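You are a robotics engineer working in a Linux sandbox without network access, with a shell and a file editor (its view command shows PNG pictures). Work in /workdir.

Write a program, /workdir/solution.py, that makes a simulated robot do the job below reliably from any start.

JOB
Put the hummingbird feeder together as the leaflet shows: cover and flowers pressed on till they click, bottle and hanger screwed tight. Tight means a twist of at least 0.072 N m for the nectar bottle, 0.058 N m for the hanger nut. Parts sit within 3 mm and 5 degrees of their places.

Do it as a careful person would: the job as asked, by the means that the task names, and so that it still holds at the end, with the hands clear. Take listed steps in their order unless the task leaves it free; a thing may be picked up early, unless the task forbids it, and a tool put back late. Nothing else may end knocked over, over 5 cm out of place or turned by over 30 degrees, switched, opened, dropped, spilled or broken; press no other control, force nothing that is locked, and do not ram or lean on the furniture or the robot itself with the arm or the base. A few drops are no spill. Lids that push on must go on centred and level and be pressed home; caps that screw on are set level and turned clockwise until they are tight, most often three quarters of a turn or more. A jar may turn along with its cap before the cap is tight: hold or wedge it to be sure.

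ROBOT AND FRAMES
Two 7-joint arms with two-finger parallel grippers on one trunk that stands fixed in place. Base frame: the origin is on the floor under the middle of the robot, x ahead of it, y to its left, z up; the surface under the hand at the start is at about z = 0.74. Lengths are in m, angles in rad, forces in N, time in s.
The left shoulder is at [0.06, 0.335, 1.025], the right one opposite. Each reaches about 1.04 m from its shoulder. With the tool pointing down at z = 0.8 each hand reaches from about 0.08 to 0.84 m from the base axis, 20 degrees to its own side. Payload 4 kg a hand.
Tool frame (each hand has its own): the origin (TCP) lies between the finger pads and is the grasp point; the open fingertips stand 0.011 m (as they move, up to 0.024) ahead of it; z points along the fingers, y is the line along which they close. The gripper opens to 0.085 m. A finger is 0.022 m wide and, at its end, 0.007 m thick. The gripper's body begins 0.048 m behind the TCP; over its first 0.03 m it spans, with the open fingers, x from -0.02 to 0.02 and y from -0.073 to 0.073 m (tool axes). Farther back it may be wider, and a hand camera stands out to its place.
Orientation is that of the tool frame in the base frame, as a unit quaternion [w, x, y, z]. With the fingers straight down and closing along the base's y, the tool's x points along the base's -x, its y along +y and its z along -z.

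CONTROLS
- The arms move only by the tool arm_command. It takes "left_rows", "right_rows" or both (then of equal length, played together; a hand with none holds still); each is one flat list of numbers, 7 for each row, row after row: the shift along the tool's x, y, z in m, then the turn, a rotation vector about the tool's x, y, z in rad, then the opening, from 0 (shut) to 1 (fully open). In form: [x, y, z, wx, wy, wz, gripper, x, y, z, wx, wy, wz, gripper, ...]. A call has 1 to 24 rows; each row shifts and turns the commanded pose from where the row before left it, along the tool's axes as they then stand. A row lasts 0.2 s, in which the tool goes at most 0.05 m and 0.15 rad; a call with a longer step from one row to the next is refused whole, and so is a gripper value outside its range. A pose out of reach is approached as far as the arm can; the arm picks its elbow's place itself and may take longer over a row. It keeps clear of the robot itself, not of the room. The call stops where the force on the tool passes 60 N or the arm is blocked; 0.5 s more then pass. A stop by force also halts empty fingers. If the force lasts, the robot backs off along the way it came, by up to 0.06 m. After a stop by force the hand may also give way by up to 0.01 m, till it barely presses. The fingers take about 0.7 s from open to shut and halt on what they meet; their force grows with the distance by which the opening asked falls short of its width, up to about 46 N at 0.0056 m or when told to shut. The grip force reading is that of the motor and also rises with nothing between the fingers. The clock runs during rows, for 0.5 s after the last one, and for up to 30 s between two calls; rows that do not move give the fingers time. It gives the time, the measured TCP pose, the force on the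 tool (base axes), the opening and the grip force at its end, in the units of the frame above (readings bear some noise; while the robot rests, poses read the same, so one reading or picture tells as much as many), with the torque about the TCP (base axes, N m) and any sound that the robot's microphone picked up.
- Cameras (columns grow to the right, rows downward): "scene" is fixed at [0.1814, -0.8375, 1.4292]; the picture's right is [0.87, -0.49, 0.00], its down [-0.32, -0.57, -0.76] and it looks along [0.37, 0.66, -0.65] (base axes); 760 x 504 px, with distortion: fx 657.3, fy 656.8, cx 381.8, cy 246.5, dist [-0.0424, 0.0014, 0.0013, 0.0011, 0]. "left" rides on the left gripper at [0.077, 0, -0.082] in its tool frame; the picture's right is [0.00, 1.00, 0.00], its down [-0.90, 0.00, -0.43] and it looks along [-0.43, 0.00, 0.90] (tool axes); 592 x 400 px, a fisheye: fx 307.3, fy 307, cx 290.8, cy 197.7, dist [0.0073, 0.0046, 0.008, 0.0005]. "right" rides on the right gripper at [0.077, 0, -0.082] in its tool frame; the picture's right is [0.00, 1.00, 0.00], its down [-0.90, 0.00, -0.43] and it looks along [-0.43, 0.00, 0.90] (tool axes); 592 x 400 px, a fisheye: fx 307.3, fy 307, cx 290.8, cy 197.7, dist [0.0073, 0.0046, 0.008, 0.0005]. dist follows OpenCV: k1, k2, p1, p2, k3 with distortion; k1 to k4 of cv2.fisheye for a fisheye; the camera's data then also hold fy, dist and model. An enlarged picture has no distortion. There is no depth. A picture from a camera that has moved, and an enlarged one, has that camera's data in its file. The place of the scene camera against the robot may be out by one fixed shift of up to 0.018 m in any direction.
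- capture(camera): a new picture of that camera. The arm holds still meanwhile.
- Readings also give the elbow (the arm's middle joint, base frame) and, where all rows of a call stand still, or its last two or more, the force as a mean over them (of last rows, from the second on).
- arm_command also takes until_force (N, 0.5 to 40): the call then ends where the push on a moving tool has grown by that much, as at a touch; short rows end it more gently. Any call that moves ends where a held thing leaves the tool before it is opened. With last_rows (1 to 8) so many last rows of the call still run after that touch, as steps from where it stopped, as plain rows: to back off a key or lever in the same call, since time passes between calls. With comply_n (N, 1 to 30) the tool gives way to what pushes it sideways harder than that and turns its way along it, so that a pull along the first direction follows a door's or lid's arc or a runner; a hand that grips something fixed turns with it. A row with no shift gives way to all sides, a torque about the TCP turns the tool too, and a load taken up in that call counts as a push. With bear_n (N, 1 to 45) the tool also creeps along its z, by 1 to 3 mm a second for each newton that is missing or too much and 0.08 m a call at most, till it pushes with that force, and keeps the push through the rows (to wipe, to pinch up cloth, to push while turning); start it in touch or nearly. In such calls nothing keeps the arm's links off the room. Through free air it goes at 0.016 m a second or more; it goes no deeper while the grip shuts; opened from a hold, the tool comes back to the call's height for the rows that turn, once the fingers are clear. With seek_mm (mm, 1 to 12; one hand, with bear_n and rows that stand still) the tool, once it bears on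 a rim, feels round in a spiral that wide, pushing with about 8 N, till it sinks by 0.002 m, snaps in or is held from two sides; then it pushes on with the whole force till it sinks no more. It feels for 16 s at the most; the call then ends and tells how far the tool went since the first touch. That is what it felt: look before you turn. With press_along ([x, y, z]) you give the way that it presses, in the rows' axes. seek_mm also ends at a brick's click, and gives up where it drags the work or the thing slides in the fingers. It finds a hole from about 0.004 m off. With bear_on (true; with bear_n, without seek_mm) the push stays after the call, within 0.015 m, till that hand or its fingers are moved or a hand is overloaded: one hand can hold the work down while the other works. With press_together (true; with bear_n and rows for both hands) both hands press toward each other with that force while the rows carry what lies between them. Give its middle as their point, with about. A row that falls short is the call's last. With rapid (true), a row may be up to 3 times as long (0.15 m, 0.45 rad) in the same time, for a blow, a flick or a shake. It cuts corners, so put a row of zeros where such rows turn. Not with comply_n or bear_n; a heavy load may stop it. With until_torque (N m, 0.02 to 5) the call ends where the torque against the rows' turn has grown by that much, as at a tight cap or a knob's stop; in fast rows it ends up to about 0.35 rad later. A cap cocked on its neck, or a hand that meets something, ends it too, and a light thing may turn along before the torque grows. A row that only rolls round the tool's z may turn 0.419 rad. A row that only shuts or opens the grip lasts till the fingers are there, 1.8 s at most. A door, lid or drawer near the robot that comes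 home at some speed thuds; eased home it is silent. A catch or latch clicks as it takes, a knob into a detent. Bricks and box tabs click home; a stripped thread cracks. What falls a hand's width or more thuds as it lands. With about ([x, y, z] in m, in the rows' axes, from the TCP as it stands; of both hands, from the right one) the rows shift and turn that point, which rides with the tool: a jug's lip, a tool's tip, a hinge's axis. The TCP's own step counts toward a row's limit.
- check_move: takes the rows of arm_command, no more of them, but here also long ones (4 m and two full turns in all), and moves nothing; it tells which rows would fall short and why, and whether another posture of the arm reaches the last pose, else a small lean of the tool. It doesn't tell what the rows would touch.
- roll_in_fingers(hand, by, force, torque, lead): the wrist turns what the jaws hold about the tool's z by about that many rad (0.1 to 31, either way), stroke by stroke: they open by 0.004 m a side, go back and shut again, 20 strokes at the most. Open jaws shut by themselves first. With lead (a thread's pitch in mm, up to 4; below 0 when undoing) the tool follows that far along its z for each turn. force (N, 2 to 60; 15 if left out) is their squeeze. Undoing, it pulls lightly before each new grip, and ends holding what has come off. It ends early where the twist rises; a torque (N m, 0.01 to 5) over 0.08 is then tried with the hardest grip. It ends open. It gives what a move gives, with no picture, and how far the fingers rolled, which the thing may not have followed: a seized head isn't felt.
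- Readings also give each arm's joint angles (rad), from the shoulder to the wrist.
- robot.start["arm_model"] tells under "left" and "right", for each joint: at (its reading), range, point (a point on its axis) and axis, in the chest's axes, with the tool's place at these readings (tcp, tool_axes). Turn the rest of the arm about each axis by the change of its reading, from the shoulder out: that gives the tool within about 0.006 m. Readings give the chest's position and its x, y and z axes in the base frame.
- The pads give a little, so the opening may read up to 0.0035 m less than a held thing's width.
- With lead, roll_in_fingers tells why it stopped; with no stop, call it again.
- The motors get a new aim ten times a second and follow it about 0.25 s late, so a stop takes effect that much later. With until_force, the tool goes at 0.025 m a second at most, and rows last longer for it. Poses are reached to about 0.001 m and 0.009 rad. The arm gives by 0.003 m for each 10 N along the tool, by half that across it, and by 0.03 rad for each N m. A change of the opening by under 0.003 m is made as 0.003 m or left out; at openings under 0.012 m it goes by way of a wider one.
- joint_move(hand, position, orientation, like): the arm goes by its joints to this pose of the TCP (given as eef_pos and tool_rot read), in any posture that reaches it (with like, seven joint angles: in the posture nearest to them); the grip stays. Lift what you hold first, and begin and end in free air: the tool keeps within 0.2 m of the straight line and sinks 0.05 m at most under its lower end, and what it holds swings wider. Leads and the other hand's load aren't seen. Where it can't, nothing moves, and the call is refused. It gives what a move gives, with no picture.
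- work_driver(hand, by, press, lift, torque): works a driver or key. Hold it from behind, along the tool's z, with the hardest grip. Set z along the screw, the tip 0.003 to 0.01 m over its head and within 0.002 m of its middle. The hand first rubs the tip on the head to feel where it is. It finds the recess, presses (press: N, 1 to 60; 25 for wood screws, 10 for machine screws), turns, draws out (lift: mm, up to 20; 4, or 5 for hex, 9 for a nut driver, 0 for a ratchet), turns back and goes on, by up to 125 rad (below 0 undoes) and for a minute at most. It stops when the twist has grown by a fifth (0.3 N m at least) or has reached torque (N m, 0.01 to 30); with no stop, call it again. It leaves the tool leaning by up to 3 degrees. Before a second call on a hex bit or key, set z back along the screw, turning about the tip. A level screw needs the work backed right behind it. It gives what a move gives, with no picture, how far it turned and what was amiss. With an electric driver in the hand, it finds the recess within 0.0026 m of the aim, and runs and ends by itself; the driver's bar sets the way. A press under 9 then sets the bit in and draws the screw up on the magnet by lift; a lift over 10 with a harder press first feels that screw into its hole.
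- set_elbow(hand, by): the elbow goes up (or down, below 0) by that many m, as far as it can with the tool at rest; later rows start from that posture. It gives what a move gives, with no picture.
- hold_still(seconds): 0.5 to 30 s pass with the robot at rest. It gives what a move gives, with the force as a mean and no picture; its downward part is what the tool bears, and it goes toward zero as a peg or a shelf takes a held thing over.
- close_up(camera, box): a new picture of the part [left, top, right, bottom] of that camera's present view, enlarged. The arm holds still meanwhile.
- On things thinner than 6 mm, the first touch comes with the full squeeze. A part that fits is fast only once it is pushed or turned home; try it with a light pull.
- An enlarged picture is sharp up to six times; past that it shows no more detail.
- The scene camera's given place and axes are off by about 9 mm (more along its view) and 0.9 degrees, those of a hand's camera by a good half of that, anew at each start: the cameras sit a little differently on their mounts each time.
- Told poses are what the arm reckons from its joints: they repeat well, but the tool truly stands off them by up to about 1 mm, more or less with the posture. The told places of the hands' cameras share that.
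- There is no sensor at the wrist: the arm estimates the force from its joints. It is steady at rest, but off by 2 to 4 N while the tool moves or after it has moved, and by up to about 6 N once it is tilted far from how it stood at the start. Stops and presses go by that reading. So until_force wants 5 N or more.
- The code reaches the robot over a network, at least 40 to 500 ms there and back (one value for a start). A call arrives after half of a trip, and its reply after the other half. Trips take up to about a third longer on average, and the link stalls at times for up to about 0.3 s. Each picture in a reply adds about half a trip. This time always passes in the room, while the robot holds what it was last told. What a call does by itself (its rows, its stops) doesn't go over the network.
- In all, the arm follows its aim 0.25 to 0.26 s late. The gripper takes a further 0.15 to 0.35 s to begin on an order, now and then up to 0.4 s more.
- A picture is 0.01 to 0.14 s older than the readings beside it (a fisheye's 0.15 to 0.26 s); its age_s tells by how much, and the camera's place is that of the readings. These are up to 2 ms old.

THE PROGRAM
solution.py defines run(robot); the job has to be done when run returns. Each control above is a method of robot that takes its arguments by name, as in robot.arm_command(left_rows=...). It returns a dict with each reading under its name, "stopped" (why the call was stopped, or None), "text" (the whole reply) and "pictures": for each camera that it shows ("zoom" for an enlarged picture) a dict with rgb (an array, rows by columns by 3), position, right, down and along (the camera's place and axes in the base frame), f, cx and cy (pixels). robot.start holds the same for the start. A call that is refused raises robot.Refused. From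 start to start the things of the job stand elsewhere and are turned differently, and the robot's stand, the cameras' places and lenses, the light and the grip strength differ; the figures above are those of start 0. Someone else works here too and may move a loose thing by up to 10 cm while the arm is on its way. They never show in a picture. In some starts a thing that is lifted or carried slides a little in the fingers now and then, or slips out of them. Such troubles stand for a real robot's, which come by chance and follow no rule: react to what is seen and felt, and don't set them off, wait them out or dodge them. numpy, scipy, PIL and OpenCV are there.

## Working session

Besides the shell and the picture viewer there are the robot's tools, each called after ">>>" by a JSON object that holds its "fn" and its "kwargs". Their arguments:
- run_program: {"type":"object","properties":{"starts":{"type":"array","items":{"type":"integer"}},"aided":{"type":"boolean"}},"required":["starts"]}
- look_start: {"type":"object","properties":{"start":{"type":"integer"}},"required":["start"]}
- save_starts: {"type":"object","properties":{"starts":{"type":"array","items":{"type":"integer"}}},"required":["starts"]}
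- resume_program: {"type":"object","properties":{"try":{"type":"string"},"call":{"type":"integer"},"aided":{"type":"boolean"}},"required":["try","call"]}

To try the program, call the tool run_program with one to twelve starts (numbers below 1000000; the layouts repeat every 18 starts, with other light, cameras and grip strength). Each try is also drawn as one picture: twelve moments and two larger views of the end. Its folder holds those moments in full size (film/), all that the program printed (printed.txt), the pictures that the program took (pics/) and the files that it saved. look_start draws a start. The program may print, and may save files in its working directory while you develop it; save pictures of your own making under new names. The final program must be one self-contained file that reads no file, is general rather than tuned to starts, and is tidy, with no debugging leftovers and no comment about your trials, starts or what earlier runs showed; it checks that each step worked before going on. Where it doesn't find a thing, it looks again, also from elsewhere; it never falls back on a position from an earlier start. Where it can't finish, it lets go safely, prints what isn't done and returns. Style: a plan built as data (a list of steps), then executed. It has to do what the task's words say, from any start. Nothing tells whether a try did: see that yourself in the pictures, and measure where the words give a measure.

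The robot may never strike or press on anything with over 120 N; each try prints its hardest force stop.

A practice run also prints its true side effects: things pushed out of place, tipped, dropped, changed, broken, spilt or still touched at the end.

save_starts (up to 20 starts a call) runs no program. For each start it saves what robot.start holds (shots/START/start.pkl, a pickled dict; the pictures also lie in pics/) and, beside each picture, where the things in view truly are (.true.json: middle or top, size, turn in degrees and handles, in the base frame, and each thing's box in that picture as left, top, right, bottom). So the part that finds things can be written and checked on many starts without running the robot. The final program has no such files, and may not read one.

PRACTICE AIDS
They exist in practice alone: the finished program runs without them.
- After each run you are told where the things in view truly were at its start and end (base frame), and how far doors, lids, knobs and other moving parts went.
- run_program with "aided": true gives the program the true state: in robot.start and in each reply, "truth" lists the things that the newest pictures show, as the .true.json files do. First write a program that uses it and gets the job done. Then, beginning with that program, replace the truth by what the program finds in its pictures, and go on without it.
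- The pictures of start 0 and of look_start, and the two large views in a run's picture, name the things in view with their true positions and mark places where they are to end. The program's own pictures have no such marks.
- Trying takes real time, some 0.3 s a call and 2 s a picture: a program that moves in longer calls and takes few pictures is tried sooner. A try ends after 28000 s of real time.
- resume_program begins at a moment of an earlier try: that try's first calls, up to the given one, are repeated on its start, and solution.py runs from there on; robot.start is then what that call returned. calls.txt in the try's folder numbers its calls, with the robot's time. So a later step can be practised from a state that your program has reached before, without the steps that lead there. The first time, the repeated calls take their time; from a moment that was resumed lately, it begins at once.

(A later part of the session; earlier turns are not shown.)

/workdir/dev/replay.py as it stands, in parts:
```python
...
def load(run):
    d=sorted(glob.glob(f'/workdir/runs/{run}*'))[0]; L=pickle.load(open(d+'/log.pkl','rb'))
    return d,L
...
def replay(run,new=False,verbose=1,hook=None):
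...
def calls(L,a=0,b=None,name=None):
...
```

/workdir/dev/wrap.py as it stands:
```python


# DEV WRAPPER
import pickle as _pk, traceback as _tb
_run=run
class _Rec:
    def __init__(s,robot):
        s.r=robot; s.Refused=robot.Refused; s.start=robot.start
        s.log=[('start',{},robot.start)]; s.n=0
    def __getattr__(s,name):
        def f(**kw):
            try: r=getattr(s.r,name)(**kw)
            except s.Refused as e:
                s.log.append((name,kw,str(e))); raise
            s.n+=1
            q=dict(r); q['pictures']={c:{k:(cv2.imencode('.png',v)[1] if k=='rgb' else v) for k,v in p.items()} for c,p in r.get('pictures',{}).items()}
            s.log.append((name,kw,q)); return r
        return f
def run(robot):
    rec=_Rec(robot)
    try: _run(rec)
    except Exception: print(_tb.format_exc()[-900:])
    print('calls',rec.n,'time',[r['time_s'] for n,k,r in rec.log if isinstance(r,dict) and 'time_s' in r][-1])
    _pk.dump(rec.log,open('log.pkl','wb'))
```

```bash
cd /workdir; cat dev/src/e_job.py
```

```text
# -------------------------------------------------------------------------------- the job

class Job:
    """Works through the plan. The basin grows into the feeder as parts are joined to it."""

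    def __init__(self, robot):
        self.bench = Bench(robot)
        self.steps = list(PLAN)

    @property
    def feeder(self):
        if not self.bench.all_of("basin"):
            raise Setback("the basin is not to be seen")
        return self.bench.all_of("basin")[0]

    def work(self):
        setbacks, surveyed = 0, False
        while self.steps and setbacks < ATTEMPTS:
            step = self.steps[0]
            try:
                if not surveyed:
                    self.take_stock(step)
                    surveyed = True
                getattr(self, step.action)(step)
                self.steps.pop(0)
                setbacks = self.bench.link.clicks = 0
            except Setback as setback:
                print(f"{step.kind}: {setback}")
                setbacks, surveyed = setbacks + 1, False

    def clear_hands(self):
        """Sets down what the hands hold and takes them home."""
        bench = self.bench
        for arm in sorted(bench.arms, key=lambda arm: -arm.tool[2, 3]):
            if arm.load:
                try:
                    bench.put_down(arm, bench.free_places(arm.held, [arm]))
                except NoWay:
                    bench.lower(arm)
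            elif arm.opening < arm.width + MM:
                arm.set_opening(min(arm.width + 0.012, FULL_OPENING))
            bench.park(arm)

    def take_stock(self, step):
        """Finds all that is still needed; the first time, the cameras are calibrated as well."""
        bench = self.bench
        if bench.things:
            self.clear_hands()
        for arm in bench.arms:
            arm.swing_home()
        wanted = Counter([later.kind for later in self.steps] + ["holder"]) | Counter(["basin"])
        kept = [] if step.action == "site" else [self.find_feeder()]
        bench.things = bench.all_of("leaflet")[-4:] + kept
        sightings = bench.survey(wanted)
        for arm in bench.arms:
            if not arm.eye.calibrated:
                bench.calibrate(arm)
                for body, view in sightings.items():
                    if view.eye is arm.eye and body in bench.things:
                        guesses = resting(body.kind, body.middle(COLOURS[body.kind]))
                        bench.replace(body, best_match(candidates(view, guesses, 0.015)) or body)
        for kind in bench.missing(wanted):
            if kind == step.kind and step.seat:
                hints = [Body(kind, pose(self.seat_point(seat, step.seat)))
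                         for seat in self.seats(step)]
                bench.search(kind, self.seat_point((0, 0), step.seat), 0.075, hints)
            for spot in bench.leads(kind):
                if kind in bench.missing(wanted):
                    bench.search(kind, spot, 0.04)

    def find_feeder(self):
        """Finds the partly built feeder again, where it stood or else near that place."""
        bench, feeder = self.bench, self.feeder
        for slants in ((20, 10), (40, 30)):
            arm = bench.look_from(feeder.position, (0.42, 0.5), slants, bench.arms)
            view = arm.zoom(feeder.points(), 0.11)
            seen = best_match([settle(view, best_spin(view, best_spin(view, feeder, 0.11), 0.02)),
                               settle(view, feeder)], 0.3)
            if seen:
                return bench.replace(feeder, seen)
        raise Setback("the feeder is not to be seen")

    def site(self, step):
        """Shifts the basin if the ring has no room round it or no hand works over it at ease."""
        bench, basin = self.bench, self.feeder
        rings = bench.all_of("ring")

        def merit(spot, room):
            reach = min(norm((spot - arm.shoulder)[:2]) for arm in bench.arms)
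            gap = min([room - 0.088] + [norm(spot - ring.position) - 0.154 for ring in rings])
            return -norm(spot - basin.position) - 3 * max(0, reach - 0.625) - 20 * max(0, 0.006 - gap)

        others = bench.columns(without=[basin, *rings])
        present = merit(basin.position, gaps(basin.position[None], others)[0].min(initial=1))
        scored = [(merit(spot, room), spot) for spot, room in bench.open_spots([basin, *rings])]
        better = [spot for score, spot in best_first(scored)[:6] if score > present + 0.01]
        if better:
            arm = bench.pick(basin)
            bench.locate(arm, bench.put_down(arm, better))

    def rest(self, step):
        """Lets a part down to where it rests by its own weight."""
        part, seat = self.in_seat(step)
        if part:
            return self.join(part, seat, step)
        arm, seat = self.bring(step)
        self.inspect(arm, self.bench.release(arm), seat, step)

    def snap(self, step):
        """Presses a part in, harder and harder, till it has clicked."""
        bench = self.bench
        part, seat = self.in_seat(step)
        if part and bench.link.clicks > 0:
            return self.join(part, seat, step)
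        arm, seat = (bench.pick(part), seat) if part else self.bring(step)
        try:
            for force in (12, 18, 26, 35, 45):
                if bench.link.clicks < 1:
                    arm.press(force)
            if arm.reading("contact_force")[2] > 5:
                arm.press(2)
        finally:
            part = arm.load and bench.release(arm)
        if bench.link.clicks < 1:
            raise Setback(f"the {step.kind} does not click")
        self.inspect(arm, part, seat, step)

    def tamp(self, step):
        """Drops the seal into the collar, pushes it down with the fingertips and feels it there."""
        bench, seat = self.bench, (0, 0)
        if any(norm(part.position - self.seat_point(seat, step.seat)) > 0.024
               for part in bench.all_of(step.kind)):
            bench.release(self.bring(step)[0], 0.025)
        over = self.seat_point(seat, step.clear + 15) + fingertip(TAMPING) * UP
        arm = bench.approach([Option(0, arm, pose(over, downward(yaw)))
                              for arm in bench.arms for yaw in YAWS],
                             bench.arms[0].points(TAMPING), opening=TAMPING).arm
        arm.centre(over)
        top = arm.aim
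        arm.move(shifted(top, (step.seat - step.clear - 10) * MM * UP), until_force=6, pace=0.005)
        arm.press(12)
        thickness = arm.tool[2, 3] - fingertip(TAMPING) - self.seat_point(seat, step.seat)[2]
        arm.press(2)
        arm.move(top)
        seal = Body(step.kind, np.eye(4))
        if abs(thickness - seal.points()[:, 2].max()) > 2.5 * MM:
            raise Setback(f"the {step.kind} is not felt in its place")
        bench.things = [body for body in bench.things if body.kind != step.kind]
        self.join(seal, seat, step)

    def screw(self, step):
        """Sets a part on its thread and turns it tight."""
        bench = self.bench
        part, seat = self.in_seat(step)
        arm, seat = (bench.pick(part, to_screw=True), seat) if part else self.bring(step)
        try:
            self.tighten(arm, step)
        finally:
            part = arm.load and bench.release(arm)
        self.inspect(arm, part, seat, step)

    def in_seat(self, step):
        """A part that a setback has left in a seat, and that seat; None for both if there is none."""
        for part, seat in itertools.product(self.bench.all_of(step.kind), self.seats(step)):
            offset = part.position - self.seat_point(seat, step.entered + 1)
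            if norm(offset[:2]) < 4 * MM and offset[2] < 0 and part.tilt < 8 * DEG:
                return part, seat
        return None, None

    def bring(self, step):
        """Takes the nearest part to a seat. Gives the arm, which still holds it, and the seat.

        A part that is not held upright, or not by a hand that reaches the seat, is passed to the
        other hand or set down and taken anew.
        """
        bench, site = self.bench, self.feeder.position
        workers = [arm for arm in bench.arms if arm.serves(site)] or [
            min(bench.arms, key=lambda arm: norm(site - arm.shoulder))]
        if not bench.all_of(step.kind):
            raise Setback(f"no {step.kind} is to be seen")
        part = min(bench.all_of(step.kind), key=lambda body: norm(body.position - site))
        for _ in range(5):
            sideways = grip_for(part).floor is None
            arm = bench.pick(part, [bench.other(arm) for arm in workers] if sideways else workers)
            bench.draw_out(arm)
            if arm.grip.floor is None:
                arm = bench.hand_over(arm, self.feeder)
            if angle(arm.load.axis, -UP) < 26 * DEG:
                with suppress(NoWay):
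                    return arm, self.insert(arm, step)
            part = bench.put_down(arm, bench.free_places(arm.held, workers))
        raise Setback(f"the {step.kind} cannot be brought to its seat")

    def seats(self, step):
        return self.feeder.centres("hole") if step.kind == "flower" else [(0, 0)]

    def seat_point(self, seat, height):
        point = apply(self.feeder.place, np.array([*seat, 0]))
        return np.array([*point[:2], TABLE + height * MM])

    @staticmethod
    def height(arm):
        """The height of the load's foot over the table, in mm."""
        return (arm.held.position[2] - TABLE) / MM

    def insert(self, arm, step):
        """Lowers the load onto its seat till it touches. Gives the seat."""
        bench = self.bench
        lowest = step.clear + 3 if step.action == "tamp" else step.seat
        options = []
        for seat, yaw in itertools.product(self.seats(step), YAWS):
            stage = holding(arm.load, yaw, self.seat_point(seat, step.clear + 25))
            point = self.seat_point(seat, lowest)
            poses = stroke(holding(arm.load, yaw, point), point, 5 if step.action == "screw" else 1)
            options.append(Option(0, arm, shifted(stage, step.aside * MM * heading(yaw)),
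                                  poses + [backed(poses[-1], 0.05)], (seat, yaw)))
        hand = hand_shape(arm.grip.opening * MM, arm.grip.width * MM)
        choice = bench.approach(options, np.vstack([piece.points for piece in hand]), room=0.004)
        seat, yaw = choice.detail
        for feel in (False, True):
            self.measure(arm, step)
            over = self.seat_point(seat, step.clear + 5)
            arm.move(holding(arm.load, yaw, over + 0.02 * UP), holding(arm.load, yaw, over), pace=0.02)
            arm.centre(over)
            arm.move(shifted(arm.aim, (step.seat - step.clear - 10) * MM * UP), until_force=6,
                     pace=0.005)
            if feel and self.height(arm) > step.entered:
                arm.press(12, seek_mm=4)
            if self.height(arm) < step.entered:
                return seat
            if abs(self.height(arm) - step.clear) < 5:
                on_rim = shifted(arm.held.place, (step.clear - self.height(arm)) * MM * UP)
                arm.load = arm.load.at(inv(arm.tool) @ on_rim)
            arm.move(shifted(arm.aim, (choice.stage - arm.aim)[2, 3] * UP), choice.stage)
        raise Setback(f"the {step.kind} does not go in")

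    def measure(self, arm, step):
        """Measures the load in the fingers and the feeder under it in one picture."""
        feeder = self.feeder
        guide = feeder.only(lambda piece: piece.tag in step.guide)
        view, held = arm.zoom(np.vstack([arm.held.points(), guide.points()]), 0.01), arm.held
        pivot = backed(view.tool, arm.grip.past * MM - fingertip(arm.width))
        held = best_match([follow(view, held, (4, 1, 4, 1, 3, 8), pivot)], 0.45)
        if held is None:
            raise Setback(f"the {step.kind} has shifted in the fingers")
        arm.load = held.at(inv(view.tool) @ held.place)
        view.screens.append(held)
        match = align([view], feeder, (5, 5, 0.1, 0.02, 0.02, 3), feeder.place, step.guide,
                      (8, 4, 2, 1, 0.8))
        if not trusted(match, 0.5):
            raise Setback("the feeder is no longer where it was")
        self.bench.replace(feeder, match.body)

    def tighten(self, arm, step):
        """Turns by half turns, bearing down on the feeder, till two in a row show the twist."""
        axis, first = arm.held.position, ahead_of(arm.aim)
        down = max(step.seat + 2.5, self.height(arm) - 0.6 * (step.entered - 2 - step.seat))
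        push, twists = 10, [0]
        for _ in range(16):
            before = self.height(arm)
            arm.move(*stroke(arm.aim, axis, 24)[1:], bear_n=push)
            twists.append(arm.twist())
            part, height = arm.held, self.height(arm)
            arm.press(1)
            if min(twists[-2:]) > 1.2 * step.twist:
                if height < down:
                    return
                break
            if before - height < 0.25 or twists[-1] > step.twist:
                push = min(push + 2, 16)
            arm.set_opening(arm.grip.opening * MM)
            part = part.at(shifted(part.place, (axis - part.position) * [1, 1, 0]))
            tool = gripping(part.position + arm.grip.height * MM * UP,
                            downward(np.arctan2(first[1], first[0])), arm.grip, arm.grip.past)
            arm.move(*stroke(tool, axis, 24)[::-1])
            arm.close(arm.grip, step.kind)
            arm.load = part.at(inv(arm.tool) @ part.place)
        raise Setback(f"the {step.kind} does not screw down")

    def inspect(self, arm, part, seat, step):
        """Checks in a picture that the part that was let go sits in its place, and joins it.

        Screwing drags the feeder along, so then it is the part that tells where the feeder is.
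        """
        screwed = step.action == "screw"
        if screwed:
            self.centre_feeder_on(part)
        seated = self.seated(part, seat, step)
        view = arm.zoom(seated.points(), 0.012)
        match = align([view], seated.joined(self.feeder, "behind"), (4, 4, 0.1, 0.1, 0.1, 5),
                      seated.place, {piece.tag for piece in part.pieces}, (8, 5, 2.5, 1.2, 0.8))
        offset = norm(match.body.position - seated.position)
        if not trusted(match, 0.3) or offset > (12 if screwed else 6) * MM:
            raise Setback(f"the {step.kind} is not in its place")
        if screwed:
            self.centre_feeder_on(match.body)
        self.join(part.at(match.body.place), seat, step)

    def centre_feeder_on(self, part):
        shift = (part.position - self.feeder.position) * [1, 1, 0]
        self.bench.replace(self.feeder, self.feeder.at(shifted(self.feeder.place, shift)))

    def seated(self, part, seat, step):
        return part.at(pose(self.seat_point(seat, step.seat),
                            turn(swing(part.axis, UP)) @ part.place[:3, :3]))

    def join(self, part, seat, step):
        if part in self.bench.things:
            self.bench.things.remove(part)
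        self.bench.replace(self.feeder, self.feeder.joined(self.seated(part, seat, step)))


def run(robot):
    job = Job(robot)
    job.work()
    try:
        job.clear_hands()
    except Setback as setback:
        print(f"while clearing the hands: {setback}")
    if job.steps:
        print("Not done:", ", ".join(step.kind for step in job.steps))
    else:
        print("The feeder is together.")
```

```bash
cd /workdir; cat dev/src/b_vision.py
```

```text
# ------------------------------------------------------------------------------- pictures

CAMERA = pose((0.077, 0, -0.0813), turn([0, -25.5 * DEG, 0]) @ turn(90 * DEG * UP))


class Eye:
    """A hand camera: its lens, its error on the mount and the colour it gives the table."""

    def __init__(self, picture):
        self.lens = picture
        self.mount = np.eye(4)
        self.calibrated = False
        self.wood = None


def project(lens, camera, points):
    local = (points - camera[:3, 3]) @ camera[:3, :3]
    centre = np.array([lens["cx"], lens["cy"]])
    if lens.get("model") != "fisheye":
        return local[..., :2] / np.maximum(local[..., 2:], 0.003) * lens["f"] + centre
    radius = np.maximum(norm(local[..., :2], axis=-1, keepdims=True), 1e-9)
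    slant = np.arctan2(radius, local[..., 2:])
    bent = slant * np.polyval([*lens["dist"][::-1], 1], np.minimum(slant, 1.3) ** 2)
    return local[..., :2] / radius * bent * [lens["f"], lens["fy"]] + centre


def chroma(rgb):
    """Redness and blueness against green, which do not depend on the brightness."""
    logs = np.log(rgb + 8.0)
    return logs[..., 0] - logs[..., 1], logs[..., 2] - logs[..., 1]


def paleness(rgb, wood):
    red, blue = chroma(rgb)
    return blue - wood[1] - (red - wood[0])


def has_colour(rgb, colour, wood):
    red, blue = chroma(rgb)
    red, blue = red - wood[0], blue - wood[1]
    if colour == "red":
        return (red + 1.5 * np.maximum(blue, 0) > 0.43) & (red > 0.17) & (blue > -0.35)
    if colour == "green":
        return (red + 0.7 * np.minimum(blue, 0) < -0.27) & (red < -0.07) & (blue < 0.14)
    if colour == "yellow":
        return (blue < -0.38) & (red > -0.2) & (red < np.maximum(0.5, -blue))
    if colour == "brown":
        return (red > 0.13) & (red < 0.6) & (blue > -0.55) & (rgb[..., 1] < 0.62 * wood[2])
    lit = rgb[..., 1] > 0.45 * wood[2]
    if colour == "glass":
        return (blue - red > 0.2) & (red < -0.1) & lit
    return (blue - red > (0.19 if colour == "paper" else 0.04)) & (red > -0.3) & lit


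def colour_mask(rgb, colour, wood):
    """Where a picture has a colour. White has to be paler than what lies round it."""
    mask = has_colour(rgb, colour, wood)
    if colour == "white":
        pale = np.clip(128 + 400 * paleness(rgb, wood), 0, 255)
        mask &= pale > cv2.medianBlur(pale.astype(np.uint8), 75) + 400 * 0.12
    return mask


def is_border(inner, outer, colour, wood):
    """Whether a colour ends between these inner and outer samples."""
    if colour == "dark":
        darker = inner[..., 0] < 0.62 * outer[..., 0]
        return np.any([has_colour(outer, round_it, wood)
                       & (darker | ~has_colour(inner, round_it, wood))
                       for round_it in ("red", "yellow")], axis=0)
    if colour == "white":
        brighter = np.log((inner[..., 1] + 8) / (outer[..., 1] + 8))
        return has_colour(inner, colour, wood) & (
            paleness(inner, wood) - paleness(outer, wood) + 0.3 * brighter > 0.1)
    return has_colour(inner, colour, wood) & ~has_colour(outer, colour, wood)


class View:
    """A picture from a hand camera, with the hand and its load that stand in front of it."""

    def __init__(self, picture, eye, opening):
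        self.picture, self.eye = picture, eye
        self.rgb = cv2.GaussianBlur(picture["rgb"].astype(np.float32), (0, 0), 0.7)
        self.told = pose(picture["position"],
                         np.array([picture["right"], picture["down"], picture["along"]]).T)
        self.tool = self.told @ inv(CAMERA)
        self.screens = [Body("hand", self.tool,
                             [p for p in hand_shape(opening) if p.tag != "rear"])]

    @property
    def camera(self):
        return self.told @ self.eye.mount

    def project(self, points):
        return project(self.picture, self.camera, points)

    def sample(self, pixels):
        pixels = pixels.astype(np.float32)
        return cv2.remap(self.rgb, pixels[..., 0], pixels[..., 1], cv2.INTER_LINEAR,
                         borderMode=cv2.BORDER_CONSTANT)

    def pixels_per_metre(self, point):
        return self.picture["f"] / ((point - self.camera[:3, 3]) @ self.camera[:3, 2])

    def level_shift(self, point, pixels):
        """The level shift of a point that moves it by so many pixels in an enlarged picture."""
        lens, camera = self.picture, self.camera
        seen = (self.project(point) + pixels - [lens["cx"], lens["cy"]]) / lens["f"]
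        ray = camera[:3, :3] @ [*seen, 1]
        return camera[:3, 3] + ray * (point[2] - camera[2, 3]) / ray[2] - point


Painted = namedtuple("Painted", "piece points pixels hull")


def paint(view, bodies, scale=1.0):
    """Paints the bodies' pieces from far to near. Each pixel tells its piece, or -1."""
    height, width = np.round(np.array(view.rgb.shape[:2]) * scale).astype(int)
    canvas = np.full((height, width), -1, np.int16)
    painted = []
    for body in bodies:
        points = body.points()
        pixels = np.clip(view.project(points), -4000, 4000)
        starts = np.cumsum([0] + [len(p.points) for p in body.pieces])
        facing = np.sign(body.axis @ (view.camera[:3, 3] - body.middle()))
        for index in np.argsort([facing * p.level for p in body.pieces], kind="stable"):
            span = slice(starts[index], starts[index + 1])
            hull = cv2.convexHull(pixels[span].astype(np.float32), returnPoints=False)[:, 0]
            corners = ((pixels[span][hull] + 0.5) * scale - 0.5) * 16
            cv2.fillConvexPoly(canvas, np.round(corners).astype(np.int32), len(painted), shift=4)
            painted.append(Painted(body.pieces[index], points[span], pixels[span], hull))
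    return canvas, painted


def outline(view, body, tags):
    """Points on the body's visible colour borders, with their normals in the picture."""
    end_on = abs(np.cos(angle(body.axis, view.camera[:3, 3] - body.middle()))) > 0.7
    canvas, painted = paint(view, [body] + view.screens)
    colours = np.array([p.piece.colour for p in painted] + [""])
    edges = [(np.full(len(p.hull), number), p.points[p.hull], np.roll(p.points[p.hull], -1, 0),
              p.pixels[p.hull], np.roll(p.pixels[p.hull], -1, 0))
             for number, p in enumerate(painted[:len(body.pieces)])
             if (tags is None or p.piece.tag in tags) and not (end_on and p.piece.tag in FAINT)]
    owner, begin, end, first, last = (np.concatenate(column) for column in zip(*edges))
    length = np.maximum(norm(last - first, axis=1), 1e-6)
    run = np.concatenate([[0], np.cumsum(length)])
    marks = np.arange(2, run[-1], 4.0)
    edge = np.searchsorted(run, marks) - 1
    share = ((marks - run[edge]) / length[edge])[:, None]
    points = begin[edge] + share * (end - begin)[edge]
    pixels = first[edge] + share * (last - first)[edge]
    normals = ((last - first) / length[:, None])[edge, ::-1] * [1, -1]
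    keep = np.all((pixels > 5) & (pixels < np.array(canvas.shape[::-1]) - 6), axis=1)
    owner, points, pixels, normals = owner[edge][keep], points[keep], pixels[keep], normals[keep]
    inner, outer = (canvas[tuple(np.round(pixels + step * normals).astype(int).T[::-1])]
                    for step in (-2.5, 2.5))
    keep = (colours[inner] == colours[owner]) & (colours[outer] != colours[owner]) & (outer < owner)
    return points[keep], normals[keep], colours[owner[keep]]


def find_edges(view, pixels, normals, colours, reach):
    """How far along each normal the border of that colour lies, and whether there is one."""
    steps = np.arange(-reach - 3, reach + 3.01, 0.5)
    profiles = view.sample(pixels[:, None] + normals[:, None] * steps[None, :, None])
    slope = norm(gaussian_filter1d(profiles, 1.4, axis=1, order=1), axis=2)
    inner, outer = profiles[:, :-12], profiles[:, 12:]
    border = np.zeros(inner.shape[:2], bool)
    for colour in set(colours):
        rows = colours == colour
        border[rows] = is_border(inner[rows], outer[rows], colour, view.eye.wood)
    strength = slope[:, 6:-6] * border * np.exp(-0.5 * (steps[6:-6] / reach) ** 2)
    best = np.argmax(strength, axis=1) + 6
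    before, peak, after = (slope[np.arange(len(best)), best + k] for k in (-1, 0, 1))
    fine = 0.25 * (before - after) / np.minimum(before - 2 * peak + after, -1e-6)
    return steps[best] + np.clip(fine, -0.5, 0.5), border.any(axis=1)


# A body laid over a picture, with the lengths of its outline that lie on an edge and off one.
Match = namedtuple("Match", "body found missed")


def trusted(match, share=0.6, length=15 * MM):
    return match.found > length and match.found > share * (match.found + match.missed)


def align(views, body, slack, pivot=None, tags=None, reaches=(5, 2.5, 1.2, 0.8), mount_slack=None):
    """Moves the body till its outline lies on the edges in the pictures.

    slack tells how far it may shift (mm) and turn (degrees) along the axes of the pivot pose.
    With mount_slack the camera's error on its mount is solved for as well.
    """
    eye = views[0].eye
    pivot = pose(body.middle()) if pivot is None else pivot
    units = np.array([MM] * 3 + [DEG] * 3)
    spread = np.concatenate([np.multiply(part, units) for part in (slack, mount_slack) if part])
    first_mount = eye.mount

    def motion(x):
        return pivot @ pose(x[:3], turn(x[3:6])) @ inv(pivot)

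    def mount(x):
        return first_mount @ pose(x[6:9], turn(x[9:])) if mount_slack else first_mount

    def misfit(x, sightings):
        move, error = motion(x), mount(x)
        return np.concatenate([
            np.sum((project(view.picture, view.told @ error, apply(move, points)) - edges)
                   * normals, axis=1) / scale
            for view, points, normals, edges, scale in sightings])

    x = np.zeros(len(spread))
    for reach in reaches:
        eye.mount, move, sightings, spacings, total = mount(x), motion(x), [], [], 0.0
        for view in views:
            now = body.at(move @ body.place)
            scale = view.pixels_per_metre(now.middle())
            points, normals, colours = outline(view, now, tags)
            if len(points) == 0:
                continue
            pixels = view.project(points)
            offsets, seen = find_edges(view, pixels, normals, colours, max(3, reach * MM * scale))
            sightings.append((view, apply(inv(move), points[seen]), normals[seen],
                              (pixels + offsets[:, None] * normals)[seen], scale))
            spacings += [4 / scale] * int(seen.sum())
            total += 4 / scale * len(points)
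        if len(spacings) < 6:
            eye.mount = first_mount
            return Match(body, 0.0, max(total, MM))
        softness = max(0.25, reach / 4) * MM
        shares = np.array(spacings) / max(4 * MM, total / (16 * len(views)))
        for _ in range(5):
            residual = misfit(x, sightings)
            slopes = np.stack([misfit(x + 0.01 * step, sightings) - residual
                               for step in np.diag(spread)], axis=1) / 0.01
            weights = shares / (softness ** 2 + residual ** 2)
            x = x - spread * np.linalg.solve(
                slopes.T @ (weights[:, None] * slopes) + np.eye(len(x)),
                slopes.T @ (weights * residual) + x / spread)
    eye.mount = mount(x)
    found = float(np.sum(np.array(spacings)[abs(misfit(x, sightings)) < 0.75 * MM]))
    return Match(body.at(motion(x) @ body.place), found, total - found)


def follow(view, body, slack, pivot):
    """Aligns a body, but keeps its height along the pivot's z unless its size speaks against it.

    The pivot's z points down, the way that a thing is more likely to have gone.
    """
    reaches = (9, 5, 2.5, 1.2, 0.8)
    match = align([view], body, slack, pivot, reaches=reaches)
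    slide = (match.body.position - body.position) @ pivot[:3, 2]
    if -2 < slide / max(MM, 28 * MM ** 2 / body.radius) < 1:
        match = align([view], body, (*slack[:2], 0.1, *slack[3:]), pivot, reaches=reaches)
    return match


def overlaps(view, guesses, reach, known=()):
    """Slides each guess over the table to where its colours fit; gives (score, body) pairs."""
    scale = 0.25
    small = cv2.resize(view.rgb, None, fx=scale, fy=scale, interpolation=cv2.INTER_AREA)
    hidden = paint(view, [*known, *view.screens], scale)[0] >= 0
    margin = int(np.ceil(reach * view.pixels_per_metre(guesses[0].middle()) * scale))
    masks = {}
    results = []
    for guess in guesses:
        canvas, painted = paint(view, [guess], scale)
        colours = np.array([p.piece.colour for p in painted] + [""])
        scores, total = 0.0, 0
        for colour in set(colours) - {"", "dark"}:
            inside = (colours == colour)[canvas].astype(np.uint8)
            band = cv2.dilate(inside, np.ones((3, 3)), iterations=4) - inside
            if not (inside.any() and band.any()):
                continue
            if colour not in masks:
                mask = np.where(hidden, 0.4, colour_mask(small, colour, view.eye.wood))
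                masks[colour] = np.pad(mask.astype(np.float32), margin, constant_values=0.4)
            weights = inside / inside.sum() - band / band.sum()
            scores = scores + inside.sum() * cv2.matchTemplate(
                masks[colour], weights.astype(np.float32), cv2.TM_CCORR)
            total += inside.sum()
        _, score, _, where = cv2.minMaxLoc(scores / total) if total else (0, 0, 0, (0, 0))
        shift = view.level_shift(guess.middle(), (np.array(where) - margin) / scale)
        results.append((score, guess.at(shifted(guess.place, shift))))
    return results


def best_first(scored):
    return sorted(scored, key=lambda entry: -entry[0])


def best_spin(view, body, reach):
    """The body slid and turned about its own axis to where its colours fit best."""
    period = PERIODS.get(body.kind, 1) if body.pieces is SHAPES[body.kind] else 360
    return best_first(overlaps(view, [body.spun(by * DEG) for by in range(0, period, 6)],
                               reach))[0][1]


def best_match(matches, share=0.6):
    """The body of the trusted match that explains most, a level one in case of doubt."""
    good = [(match.found - 2 * match.missed + 0.025 * (np.sin(match.body.tilt) < 0.1), match.body)
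            for match in matches if trusted(match, share)]
    return best_first(good)[0][1] if good else None


def resting(kind, spot, support=TABLE):
    """The ways in which a part can rest with its main colour at a spot."""
    guesses = []
    for tilt in RESTS.get(kind, (0,)):
        period = PERIODS.get(kind, 1) if tilt in (0, 180) else 360
        for yaw in np.arange(0, period, 5 if period == 60 else 12):
            body = Body(kind, pose(axes=turn(yaw * DEG * UP) @ turn([tilt * DEG, 0, 0])))
            shift = [*(spot - body.middle(COLOURS[kind]))[:2], support - body.bottom]
            guesses.append(body.at(shifted(body.place, shift)))
    return guesses


def settle(view, body):
    """Lays a resting body exactly over the picture."""
    lying = 5 * DEG < body.tilt < 175 * DEG
    height, lean = (2, 10) if lying and body.kind == "flower" else (0.2, 0.5 if lying else 0.05)
    if not view.eye.calibrated:
        height = 5
    plain = not lying and body.kind not in PERIODS and len(body.pieces) == len(SHAPES[body.kind])
    return align([view], body, (8, 8, height, lean, lean, 0.01 if plain else 10))


def shortlist(scored, count, apart):
    """The best guesses, leaving out those that are much like a better one."""
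    chosen = []
    for _, body in best_first(scored):
        if len(chosen) < count and all(body.kind != other.kind or angle(body.axis, other.axis) > apart
                                       for other in chosen):
            chosen.append(body)
    return chosen


def respun(view, body):
    return body.at(pose(body.position, best_spin(view, body, 0.002).place[:3, :3]))


def candidates(view, guesses, reach):
    """The likely ones among the guesses, each laid exactly over the picture, level ones first."""
    scored, matches = overlaps(view, guesses, reach), []
    likely = [entry for entry in scored if entry[0] > max(0.25, best_first(scored)[0][0] - 0.25)]
    for tilt in sorted({round(body.tilt, 2) for _, body in likely}, key=np.sin):
        alike = [entry for entry in likely if round(entry[1].tilt, 2) == tilt]
        for body in shortlist(alike, 4, 30 * DEG):
            matches.append(settle(view, body))
            if body.kind == "flower" and not trusted(matches[-1], 0.9):
                matches[-1] = settle(view, respun(view, matches[-1].body))
        if any(trusted(match, 0.85) for match in matches):
            break
    return matches


def attitudes(kind):
    """A part in all the attitudes in which it may have fallen."""
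    wide = kind in ("ring", "cover", "guard")
    step = 8 if wide or kind == "bottle" else 20
    return [Body(kind, pose(axes=turn(tilt * heading(yaw)))).spun(spin * DEG)
            for tilt in np.arange(0, 45 if wide else 181, step) * DEG
            for yaw in np.linspace(0, 2 * np.pi, 1 + int(360 / step * np.sin(tilt)), False)
            for spin in ((0, 45, 90, 135) if kind == "nut" else (0,))]


def crossing(views, points):
    """The point nearest to the lines of sight to these points, and how far they miss it."""
    rays = [point - view.camera[:3, 3] for view, point in zip(views, points)]
    across = [np.eye(3) - np.outer(ray, ray) / (ray @ ray) for ray in rays]
    centre = np.linalg.solve(sum(across) + 1e-3 * np.eye(3),
                             sum(a @ p for a, p in zip(across, points)) + 1e-3 * points[0])
    return centre, norm(across[0] @ (points[0] - centre))


def recognise_astray(views, kind, spot, reach, known, hints):
    """A part in any attitude and at any height, from two pictures; None if it is not there."""
    guesses = attitudes(kind)
    for sample, span in ((guesses[::3], reach), (guesses, 0.015)):
        sample, scored = [guess.centred(spot) for guess in sample], []
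        for pair in zip(*(overlaps(view, sample, span, known) for view in views)):
            centre, miss = crossing(views, [body.middle() for _, body in pair])
            body = pair[0][1].centred(centre)
            sunk = max(0, TABLE - body.bottom - 0.01)
            scored.append((pair[0][0] + pair[1][0] - (miss + sunk) / 0.03, body))
        spot = best_first(scored)[0][1].middle()
    matches = []
    for body in [*shortlist(scored, 8, (25 if kind == "flower" else 12) * DEG), *hints]:
        body = respun(views[0], align(views, body, (6, 6, 6, 10, 10, 10), reaches=(9, 5)).body)
        match = align(views, body, (6, 6, 6, 10, 10, 10), reaches=(6, 3, 2, 1.2, 0.8))
        if match.body.bottom > TABLE - 3 * MM:
            matches.append(match)
    return best_match(matches, 0.55)


CELL = 2 * MM
GRID = np.stack(np.meshgrid(np.arange(0.24, 1.0, CELL), np.arange(-0.66, 0.66, CELL),
                            TABLE + 0.01, indexing="ij"), axis=-1)[:, :, 0]


class TableMap:
    """A whole picture of a hand camera, spread out on the table."""

    def __init__(self, view):
        self.view = view
        self.pixels = view.project(GRID).astype(np.float32)
        self.rgb = view.sample(self.pixels)
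        self.hidden = self.covered(view.screens, 8)
        self.hidden[[0, -1]] = self.hidden[:, [0, -1]] = True
        if view.eye.wood is None:
            seen = self.rgb[~self.hidden]
            view.eye.wood = np.median([*chroma(seen), seen[:, 1]], axis=1)

    def covered(self, bodies, margin):
        """The cells that lie behind these bodies or outside the picture."""
        canvas = (paint(self.view, bodies)[0] >= 0).astype(np.uint8)
        canvas = cv2.dilate(canvas, np.ones((3, 3)), iterations=margin)
        return cv2.remap(canvas, self.pixels, None, cv2.INTER_NEAREST, borderValue=1) > 0

    def patches(self, colour, left_out):
        """The connected patches of a colour as masks, the largest first."""
        mask = colour_mask(self.rgb, colour, self.view.eye.wood) & ~left_out
        mask = cv2.morphologyEx(mask.astype(np.uint8), cv2.MORPH_CLOSE, np.ones((3, 3)))
        _, labels, stats, _ = cv2.connectedComponentsWithStats(mask)
        areas = stats[1:, cv2.CC_STAT_AREA] * CELL ** 2
        return [labels == k + 1 for k in np.argsort(-areas) if areas[k] > 120 * MM ** 2]

    def leaflet(self):
        """The leaflet, by the straight near edge of the largest white patch; or None."""
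        paper = self.patches("paper", self.hidden)
        if not paper or paper[0].sum() * CELL ** 2 < 0.006:
            return None
        across = np.flatnonzero(paper[0].any(axis=0))
        front = GRID[paper[0].argmax(axis=0)[across], across]
        lines = []
        for yaw in np.arange(-20, 21) * DEG:
            depth = front @ heading(yaw)
            close = abs(depth[:, None] - depth) < 4 * MM
            lines.append((front[close[close.sum(axis=1).argmax()]], yaw))
        foot, yaw = max(lines, key=lambda line: len(line[0]))
        if len(foot) * CELL < 0.12:
            return None
        return Body("leaflet", pose([*foot[0, :2], TABLE], turn(yaw * UP)),
                    leaflet_shape(norm(foot[-1] - foot[0])))
```

```bash
cd /workdir; cat dev/replay.py; cat dev/build.sh; cat dev/ed.py; ls; ls tries 2>/dev/null | tail -12
```

```text
"""usage: exec this; then rp=Replay(run_dir); the run's own code is loaded unless new=True"""
import sys,pickle,time,json,glob,copy
import numpy as np, cv2
np.set_printoptions(precision=4, suppress=True, linewidth=160)
class End(BaseException): pass
def load(run):
    d=sorted(glob.glob(f'/workdir/runs/{run}*'))[0]; L=pickle.load(open(d+'/log.pkl','rb'))
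    return d,L
def unpack(r):
    q=dict(r); q['pictures']={c:{k:(cv2.imdecode(v,1) if k=='rgb' and v.ndim<3 else v) for k,v in p.items()} for c,p in r.get('pictures',{}).items()}; return q
class Replay:
    class Refused(Exception): pass
    def __init__(s,L,loose=False): s.L=L; s.i=0; s.start=L[0][2]; s.last=s.start; s.loose=loose
    def __getattr__(s,name):
        def f(**kw):
            if s.i+1>=len(s.L): raise End('log ends')
            n,k,r=s.L[s.i+1]
            if n!=name:
                raise End(f'diverged at {s.i+1}: {name} vs {n}')
            s.i+=1
            if isinstance(r,str): raise s.Refused(r)
            s.last=unpack(r); return s.last
        return f
def code(d,new=False):
    src=open('/workdir/dev/clean.py' if new else d+'/solution.py').read().split('# DEV WRAPPER')[0]
    G={}; exec(compile(src,'/workdir/dev/clean.py' if new else d+'/solution.py','exec'),G); return G
KIND={'feeder basin':'basin','perch ring':'ring','bottle seal':'seal','rain guard':'guard','ant moat':'moat','basin cover':'cover','feeder flower':'flower','hanger nut':'nut','nectar bottle':'bottle','flower holder':'holder','leaflet':'leaflet'}
CZ={'basin':14,'ring':7.3,'seal':4,'guard':17,'moat':9.8,'cover':15.8,'flower':11.2,'nut':19.7,'bottle':82,'holder':9}
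def sheet(ims,cols=4,size=340,out='/tmp/m.png'):
    L=[]
    for im in ims:
        c=np.zeros((592,592,3),np.uint8); c[:im.shape[0],:im.shape[1]]=im[:592,:592]; L.append(cv2.resize(c,(size,size),interpolation=cv2.INTER_AREA)[...,::-1])
    L+=[L[0]*0]*(-len(L)%cols)
    cv2.imwrite(out,np.vstack([np.hstack(L[i:i+cols]) for i in range(0,len(L),cols)]))
def overlay(G,view,body,tags=None,im=None):
    im=view.picture['rgb'].copy() if im is None else im
    try: pts,n,c=G["outline"](view,body,tags)[:3]
    except Exception: return im
    if len(pts):
        px=view.project(pts); off,seen=G['find_edges'](view,px,n,c,3)
        for p,s in zip(px,seen): cv2.circle(im,tuple(np.round(p*16).astype(int)),20,(0,255,255) if s else (255,0,255),-1,cv2.LINE_AA,shift=4)
    return im
def replay(run,new=False,verbose=1,hook=None):
    d,L=load(run); G=code(d,new); rp=Replay(L); ims={}; ev=[]
    al=G['align']
    def align(views,body,slack,pivot=None,tags=None,*a,**k):
        m=al(views,body,slack,pivot,tags,*a,**k); b=m.body; who=sys._getframe(1).f_code.co_name
        k_=1
        while who in('settle','candidates','follow','recognise_astray','<listcomp>'): k_+=1; who=sys._getframe(k_).f_code.co_name
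        n=getattr(views[-1],'n',rp.i); err=None; tt=''
        T=[t for t in (L[n][2].get('truth') or []) if KIND.get(t['name'])==b.kind]
        c=G['apply'](b.place,np.array([0,0,CZ.get(b.kind,0)/1000]))
        if T:
            t=min(T,key=lambda t:np.linalg.norm(t['centre']-c)); err=(c-t['centre'])*1000; tt=f"err {np.round(err,1)} tilt {t['tilt']}"
        mv=(b.position-body.position)*1000
        if who=='measure' and tags is None: mv=mv@views[0].tool[:3,:3]
        line=f"{n} {who} {b.kind} {np.round(b.position,3)} tilt {np.degrees(b.tilt):.1f} moved {np.round(mv,1)} fit {m.found*1000:.0f}/{m.missed*1000:.0f} {tt}"
        ev.append(dict(n=n,who=who,kind=b.kind,err=err,m=m,line=line,views=views,tags=tags,body=body,slack=slack,pivot=pivot))
        if verbose>1 or verbose and who in('measure','locate','inspect','calibrate','find_feeder'): print(line)
        return m
    G['align']=align
    vi=G['View'].__init__
    def init(s,*a,**k): vi(s,*a,**k); s.n=rp.i
    G['View'].__init__=init
    G['print']=lambda *a:print(f'>>> [{rp.i}]',*a)
    if hook: hook(G,rp)
    try: G['run'](rp)
    except End as e: print(e)
    return G,L,ev
def show(G,L,ev,ns,cols=4,size=380):
    ims=[]
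    for n in ns:
        p=list(unpack(L[n][2])['pictures'].values())[0]; im=p['rgb'].copy()
        for e in ev:
            for v in e['views']:
                if v.n==n:
                    sc=v.screens; 
                    if e['tags'] is None: v.screens=sc[:1]
                    overlay(G,v,e['m'].body,e['tags'],im); v.screens=sc
        cv2.putText(im,str(n),(8,30),0,1,(255,255,255),2); ims.append(im)
    sheet(ims,cols,size)
def calls(L,a=0,b=None,name=None):
    for i,(n,k,r) in list(enumerate(L))[a:b]:
        if isinstance(r,str): print(i,n,'REFUSED',r[:150]); continue
        if n=='hold_still' and k['seconds']==0.7 or n=='check_move' and 'every' in r['text']: continue
        h='left' if 'left_rows' in k or k.get('hand')=='left' or k.get('camera')=='left' else 'right'
        o=' '.join(f'{x[:7]}={y}' for x,y in k.items() if 'rows' not in x and x not in('press_along','position','orientation','like','box','about','hand'))
        if h+'_eef_pos' in r:
            st=(r['stopped'] or ''); st='touch' if 'as much as' in st else st.split('):')[-1][:60]
            print(i,n[:4] if n!='arm_command' else '',h[0],len(k.get(h+'_rows',[]))//7,o,*np.round(np.array(r[h+'_eef_pos'])*1000,1),'F',*np.round(r[h+'_contact_force']).astype(int),'w',round(r[h+'_gripper_width']*1000,1),st,r.get('heard',''))
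        else: print(i,n,h[0],r['text'][:110] if n=='check_move' else '',*([(t['centre'],t['tilt']) for t in r.get('truth') or [] if KIND.get(t['name'])==name] if name else []))
if __name__=='__main__':
    G,L,ev=replay(sys.argv[1],verbose=int(sys.argv[2]) if len(sys.argv)>2 else 1)
#!/bin/bash
cd /workdir; cat dev/src/[a-e]_*.py > dev/clean.py
if [ "$1" = clean ]; then cp dev/clean.py solution.py; else cat dev/clean.py dev/wrap.py $1 > solution.py; fi
python -c "import ast;ast.parse(open('solution.py').read())" && wc -l solution.py
import glob
def sub(old,new,count=1):
    hits=[f for f in sorted(glob.glob('/workdir/dev/src/*.py')) if old in open(f).read()]
    assert len(hits)==1,(hits,old)
    s=open(hits[0]).read(); assert count!=1 or s.count(old)==1,(s.count(old),old)
    open(hits[0],'w').write(s.replace(old,new))
def between(a,b,new):
    hits=[f for f in sorted(glob.glob('/workdir/dev/src/*.py')) if a in open(f).read()]
    assert len(hits)==1,(hits,a)
    s=open(hits[0]).read(); i=s.index(a); j=s.index(b,i+1) if b else len(s)
    open(hits[0],'w').write(s[:i]+new+s[j:])
dev
pics
runs
shots
solution.py
start0
```

```bash
cd /workdir; ls runs | tail -8; cat runs/036_start15/printed.txt; cat > /tmp/a.py <<'E'
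exec(open('/workdir/dev/replay.py').read().split("if __name__")[0])
d,L=load('036_start15')
n=len(L); print(n)
calls(L,n-45,n)
for i in range(n-45,n):
    r=L[i][2]
    if not isinstance(r,str) and 'left_joint angles' in r and 'left_rows' in L[i][1]: print(i,np.round(r['left_joint angles'],2))
E
python /tmp/a.py
```

```text
035_start13
035_start7
035_start8
036_start14
036_start15
036_start16
036_start17
036_start7
nut: the left arm fell short
nut: the left arm fell short
nut: the left arm fell short
nut: the left arm fell short
while clearing the hands: the left arm fell short
Not done: nut
calls 443 time 878.8
444
399  l 2 until_f=10 499.7 232.9 768.0 F -2 4 0 w 58.2  
400  l 1  500.1 233.0 767.9 F -2 3 0 w 43.5  
402  l 14  553.9 118.7 998.0 F -2 3 1 w 43.5  
404 close_up l 
405  l 4  535.2 85.2 976.4 F -2 2 1 w 43.5  
406  l 1  535.0 83.9 977.0 F -2 3 0 w 43.5  
407  l 1  534.0 85.4 976.9 F 1 2 1 w 43.5  
408  l 8 until_f=6 534.7 85.0 943.8 F 0 2 1 w 43.5 touch 
409  l 1  534.8 84.9 943.8 F 0 2 0 w 58.2  
410  l 2  533.7 84.1 994.2 F -1 3 1 w 58.2  
412 close_up l 
414  l 24  719.5 422.3 830.8 F -1 2 -1 w 35.5  
416 close_up l 
418  l 2  721.5 421.5 829.0 F 0 4 0 w 35.5  
419  l 2 until_f=10 724.0 427.1 770.5 F 0 3 0 w 35.5  
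420  l 1  723.7 426.9 770.9 F -1 3 1 w 20.8  
422  l 24  584.1 6.6 1005.5 F 2 2 -4 w 20.8  
423  l 6  486.6 -90.7 995.8 F 5 2 -5 w 20.8  
425  r 11  501.1 -99.6 1102.8 F 1 -1 -1 w 38.1  
427 close_up r 
429  r 2  501.7 -99.6 1102.1 F 1 0 0 w 38.1  
430  r 2 until_f=10 502.0 -99.1 1043.5 F 1 0 0 w 38.1  
431  r 1  501.8 -98.9 1043.3 F 0 0 0 w 5.1  
432  l 1  487.2 -90.9 995.5 F 4 1 -3 w 34.9  
433  l 3  407.8 -45.4 954.7 F 6 0 -4 w 34.9  
434  l 24  402.7 50.9 972.9 F 4 -1 -3 w 34.9  
435  l 13  403.2 50.5 972.1 F 4 0 -4 w 34.9  
436  l 24  403.2 52.7 972.0 F 5 1 -4 w 34.9  
437  l 11  403.7 52.4 971.9 F 4 1 -5 w 34.9  
438  l 24  404.6 55.8 971.5 F 5 0 -3 w 34.9  
439  l 11  404.1 54.4 970.7 F 3 0 -4 w 34.9  
440  l 24  404.8 57.6 970.8 F 4 0 -4 w 34.9  
441  l 11  405.5 57.7 969.8 F 3 0 -3 w 34.9  
442  l 24  405.6 60.0 969.8 F 4 0 -3 w 34.9  
443  l 11  405.6 60.2 968.9 F 5 1 -4 w 34.9  
399 [-0.28  0.91 -0.81  1.81  0.89  0.84  1.12]
400 [-0.28  0.91 -0.81  1.82  0.89  0.83  1.11]
402 [-0.05  0.76 -0.97  1.19  0.61  1.48  1.27]
405 [ 0.02  0.77 -0.96  1.25  0.64  1.43  1.16]
406 [ 0.02  0.77 -0.96  1.25  0.64  1.43  1.16]
407 [ 0.02  0.77 -0.96  1.25  0.64  1.43  1.16]
408 [ 0.02  0.8  -0.94  1.31  0.66  1.35  1.14]
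409 [ 0.02  0.8  -0.94  1.31  0.66  1.35  1.14]
410 [ 0.03  0.75 -0.96  1.22  0.62  1.46  1.18]
414 [-0.16  1.01 -0.13  0.92  0.2   1.17 -1.04]
418 [-0.15  1.02 -0.13  0.91  0.2   1.17 -1.04]
419 [-0.17  1.1  -0.14  0.94  0.23  1.07 -1.06]
420 [-0.17  1.1  -0.14  0.94  0.23  1.07 -1.06]
422 [ 0.48  0.77 -0.15  2.32 -0.09 -1.48 -0.24]
423 [ 1.14  1.2   0.19  2.14 -0.66 -2.05 -0.29]
432 [ 1.14  1.2   0.19  2.14 -0.66 -2.04 -0.29]
433 [ 1.44  1.42  0.31  2.29 -1.1  -2.05 -0.71]
434 [ 1.45  1.65  0.46  2.53 -1.31 -2.05 -1.25]
435 [ 1.45  1.65  0.46  2.53 -1.31 -2.05 -1.24]
436 [ 1.45  1.66  0.47  2.53 -1.32 -2.05 -1.26]
437 [ 1.45  1.66  0.47  2.53 -1.31 -2.05 -1.26]
438 [ 1.44  1.67  0.47  2.54 -1.32 -2.06 -1.27]
439 [ 1.44  1.67  0.47  2.53 -1.32 -2.06 -1.27]
440 [ 1.44  1.68  0.47  2.53 -1.33 -2.06 -1.28]
441 [ 1.44  1.68  0.47  2.52 -1.33 -2.06 -1.28]
442 [ 1.44  1.69  0.48  2.53 -1.34 -2.05 -1.3 ]
443 [ 1.44  1.7   0.48  2.53 -1.33 -2.05 -1.3 ]
```

```bash
cd /workdir; cat runs/036_start16/printed.txt; ls runs/036_start16 runs/036_start16/film | head -40; ls shots | head -30
```

```text
bottle: the part slipped out of the fingers
nut: no hand can get at the nut
nut: no hand can get at the nut
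nut: no hand can get at the nut
nut: no hand can get at the nut
Not done: nut
calls 534 time 948.3
runs/036_start16:
calls.txt
film
film.png
log.pkl
pics
printed.txt
solution.py

runs/036_start16/film:
00_0s.png
01_34s.png
02_67s.png
03_107s.png
04_154s.png
05_219s.png
06_340s.png
07_473s.png
08_618s.png
09_729s.png
10_853s.png
11_948s.png
0
1
10
11
12
13
14
15
16
17
2
3
4
5
6
7
8
9
```

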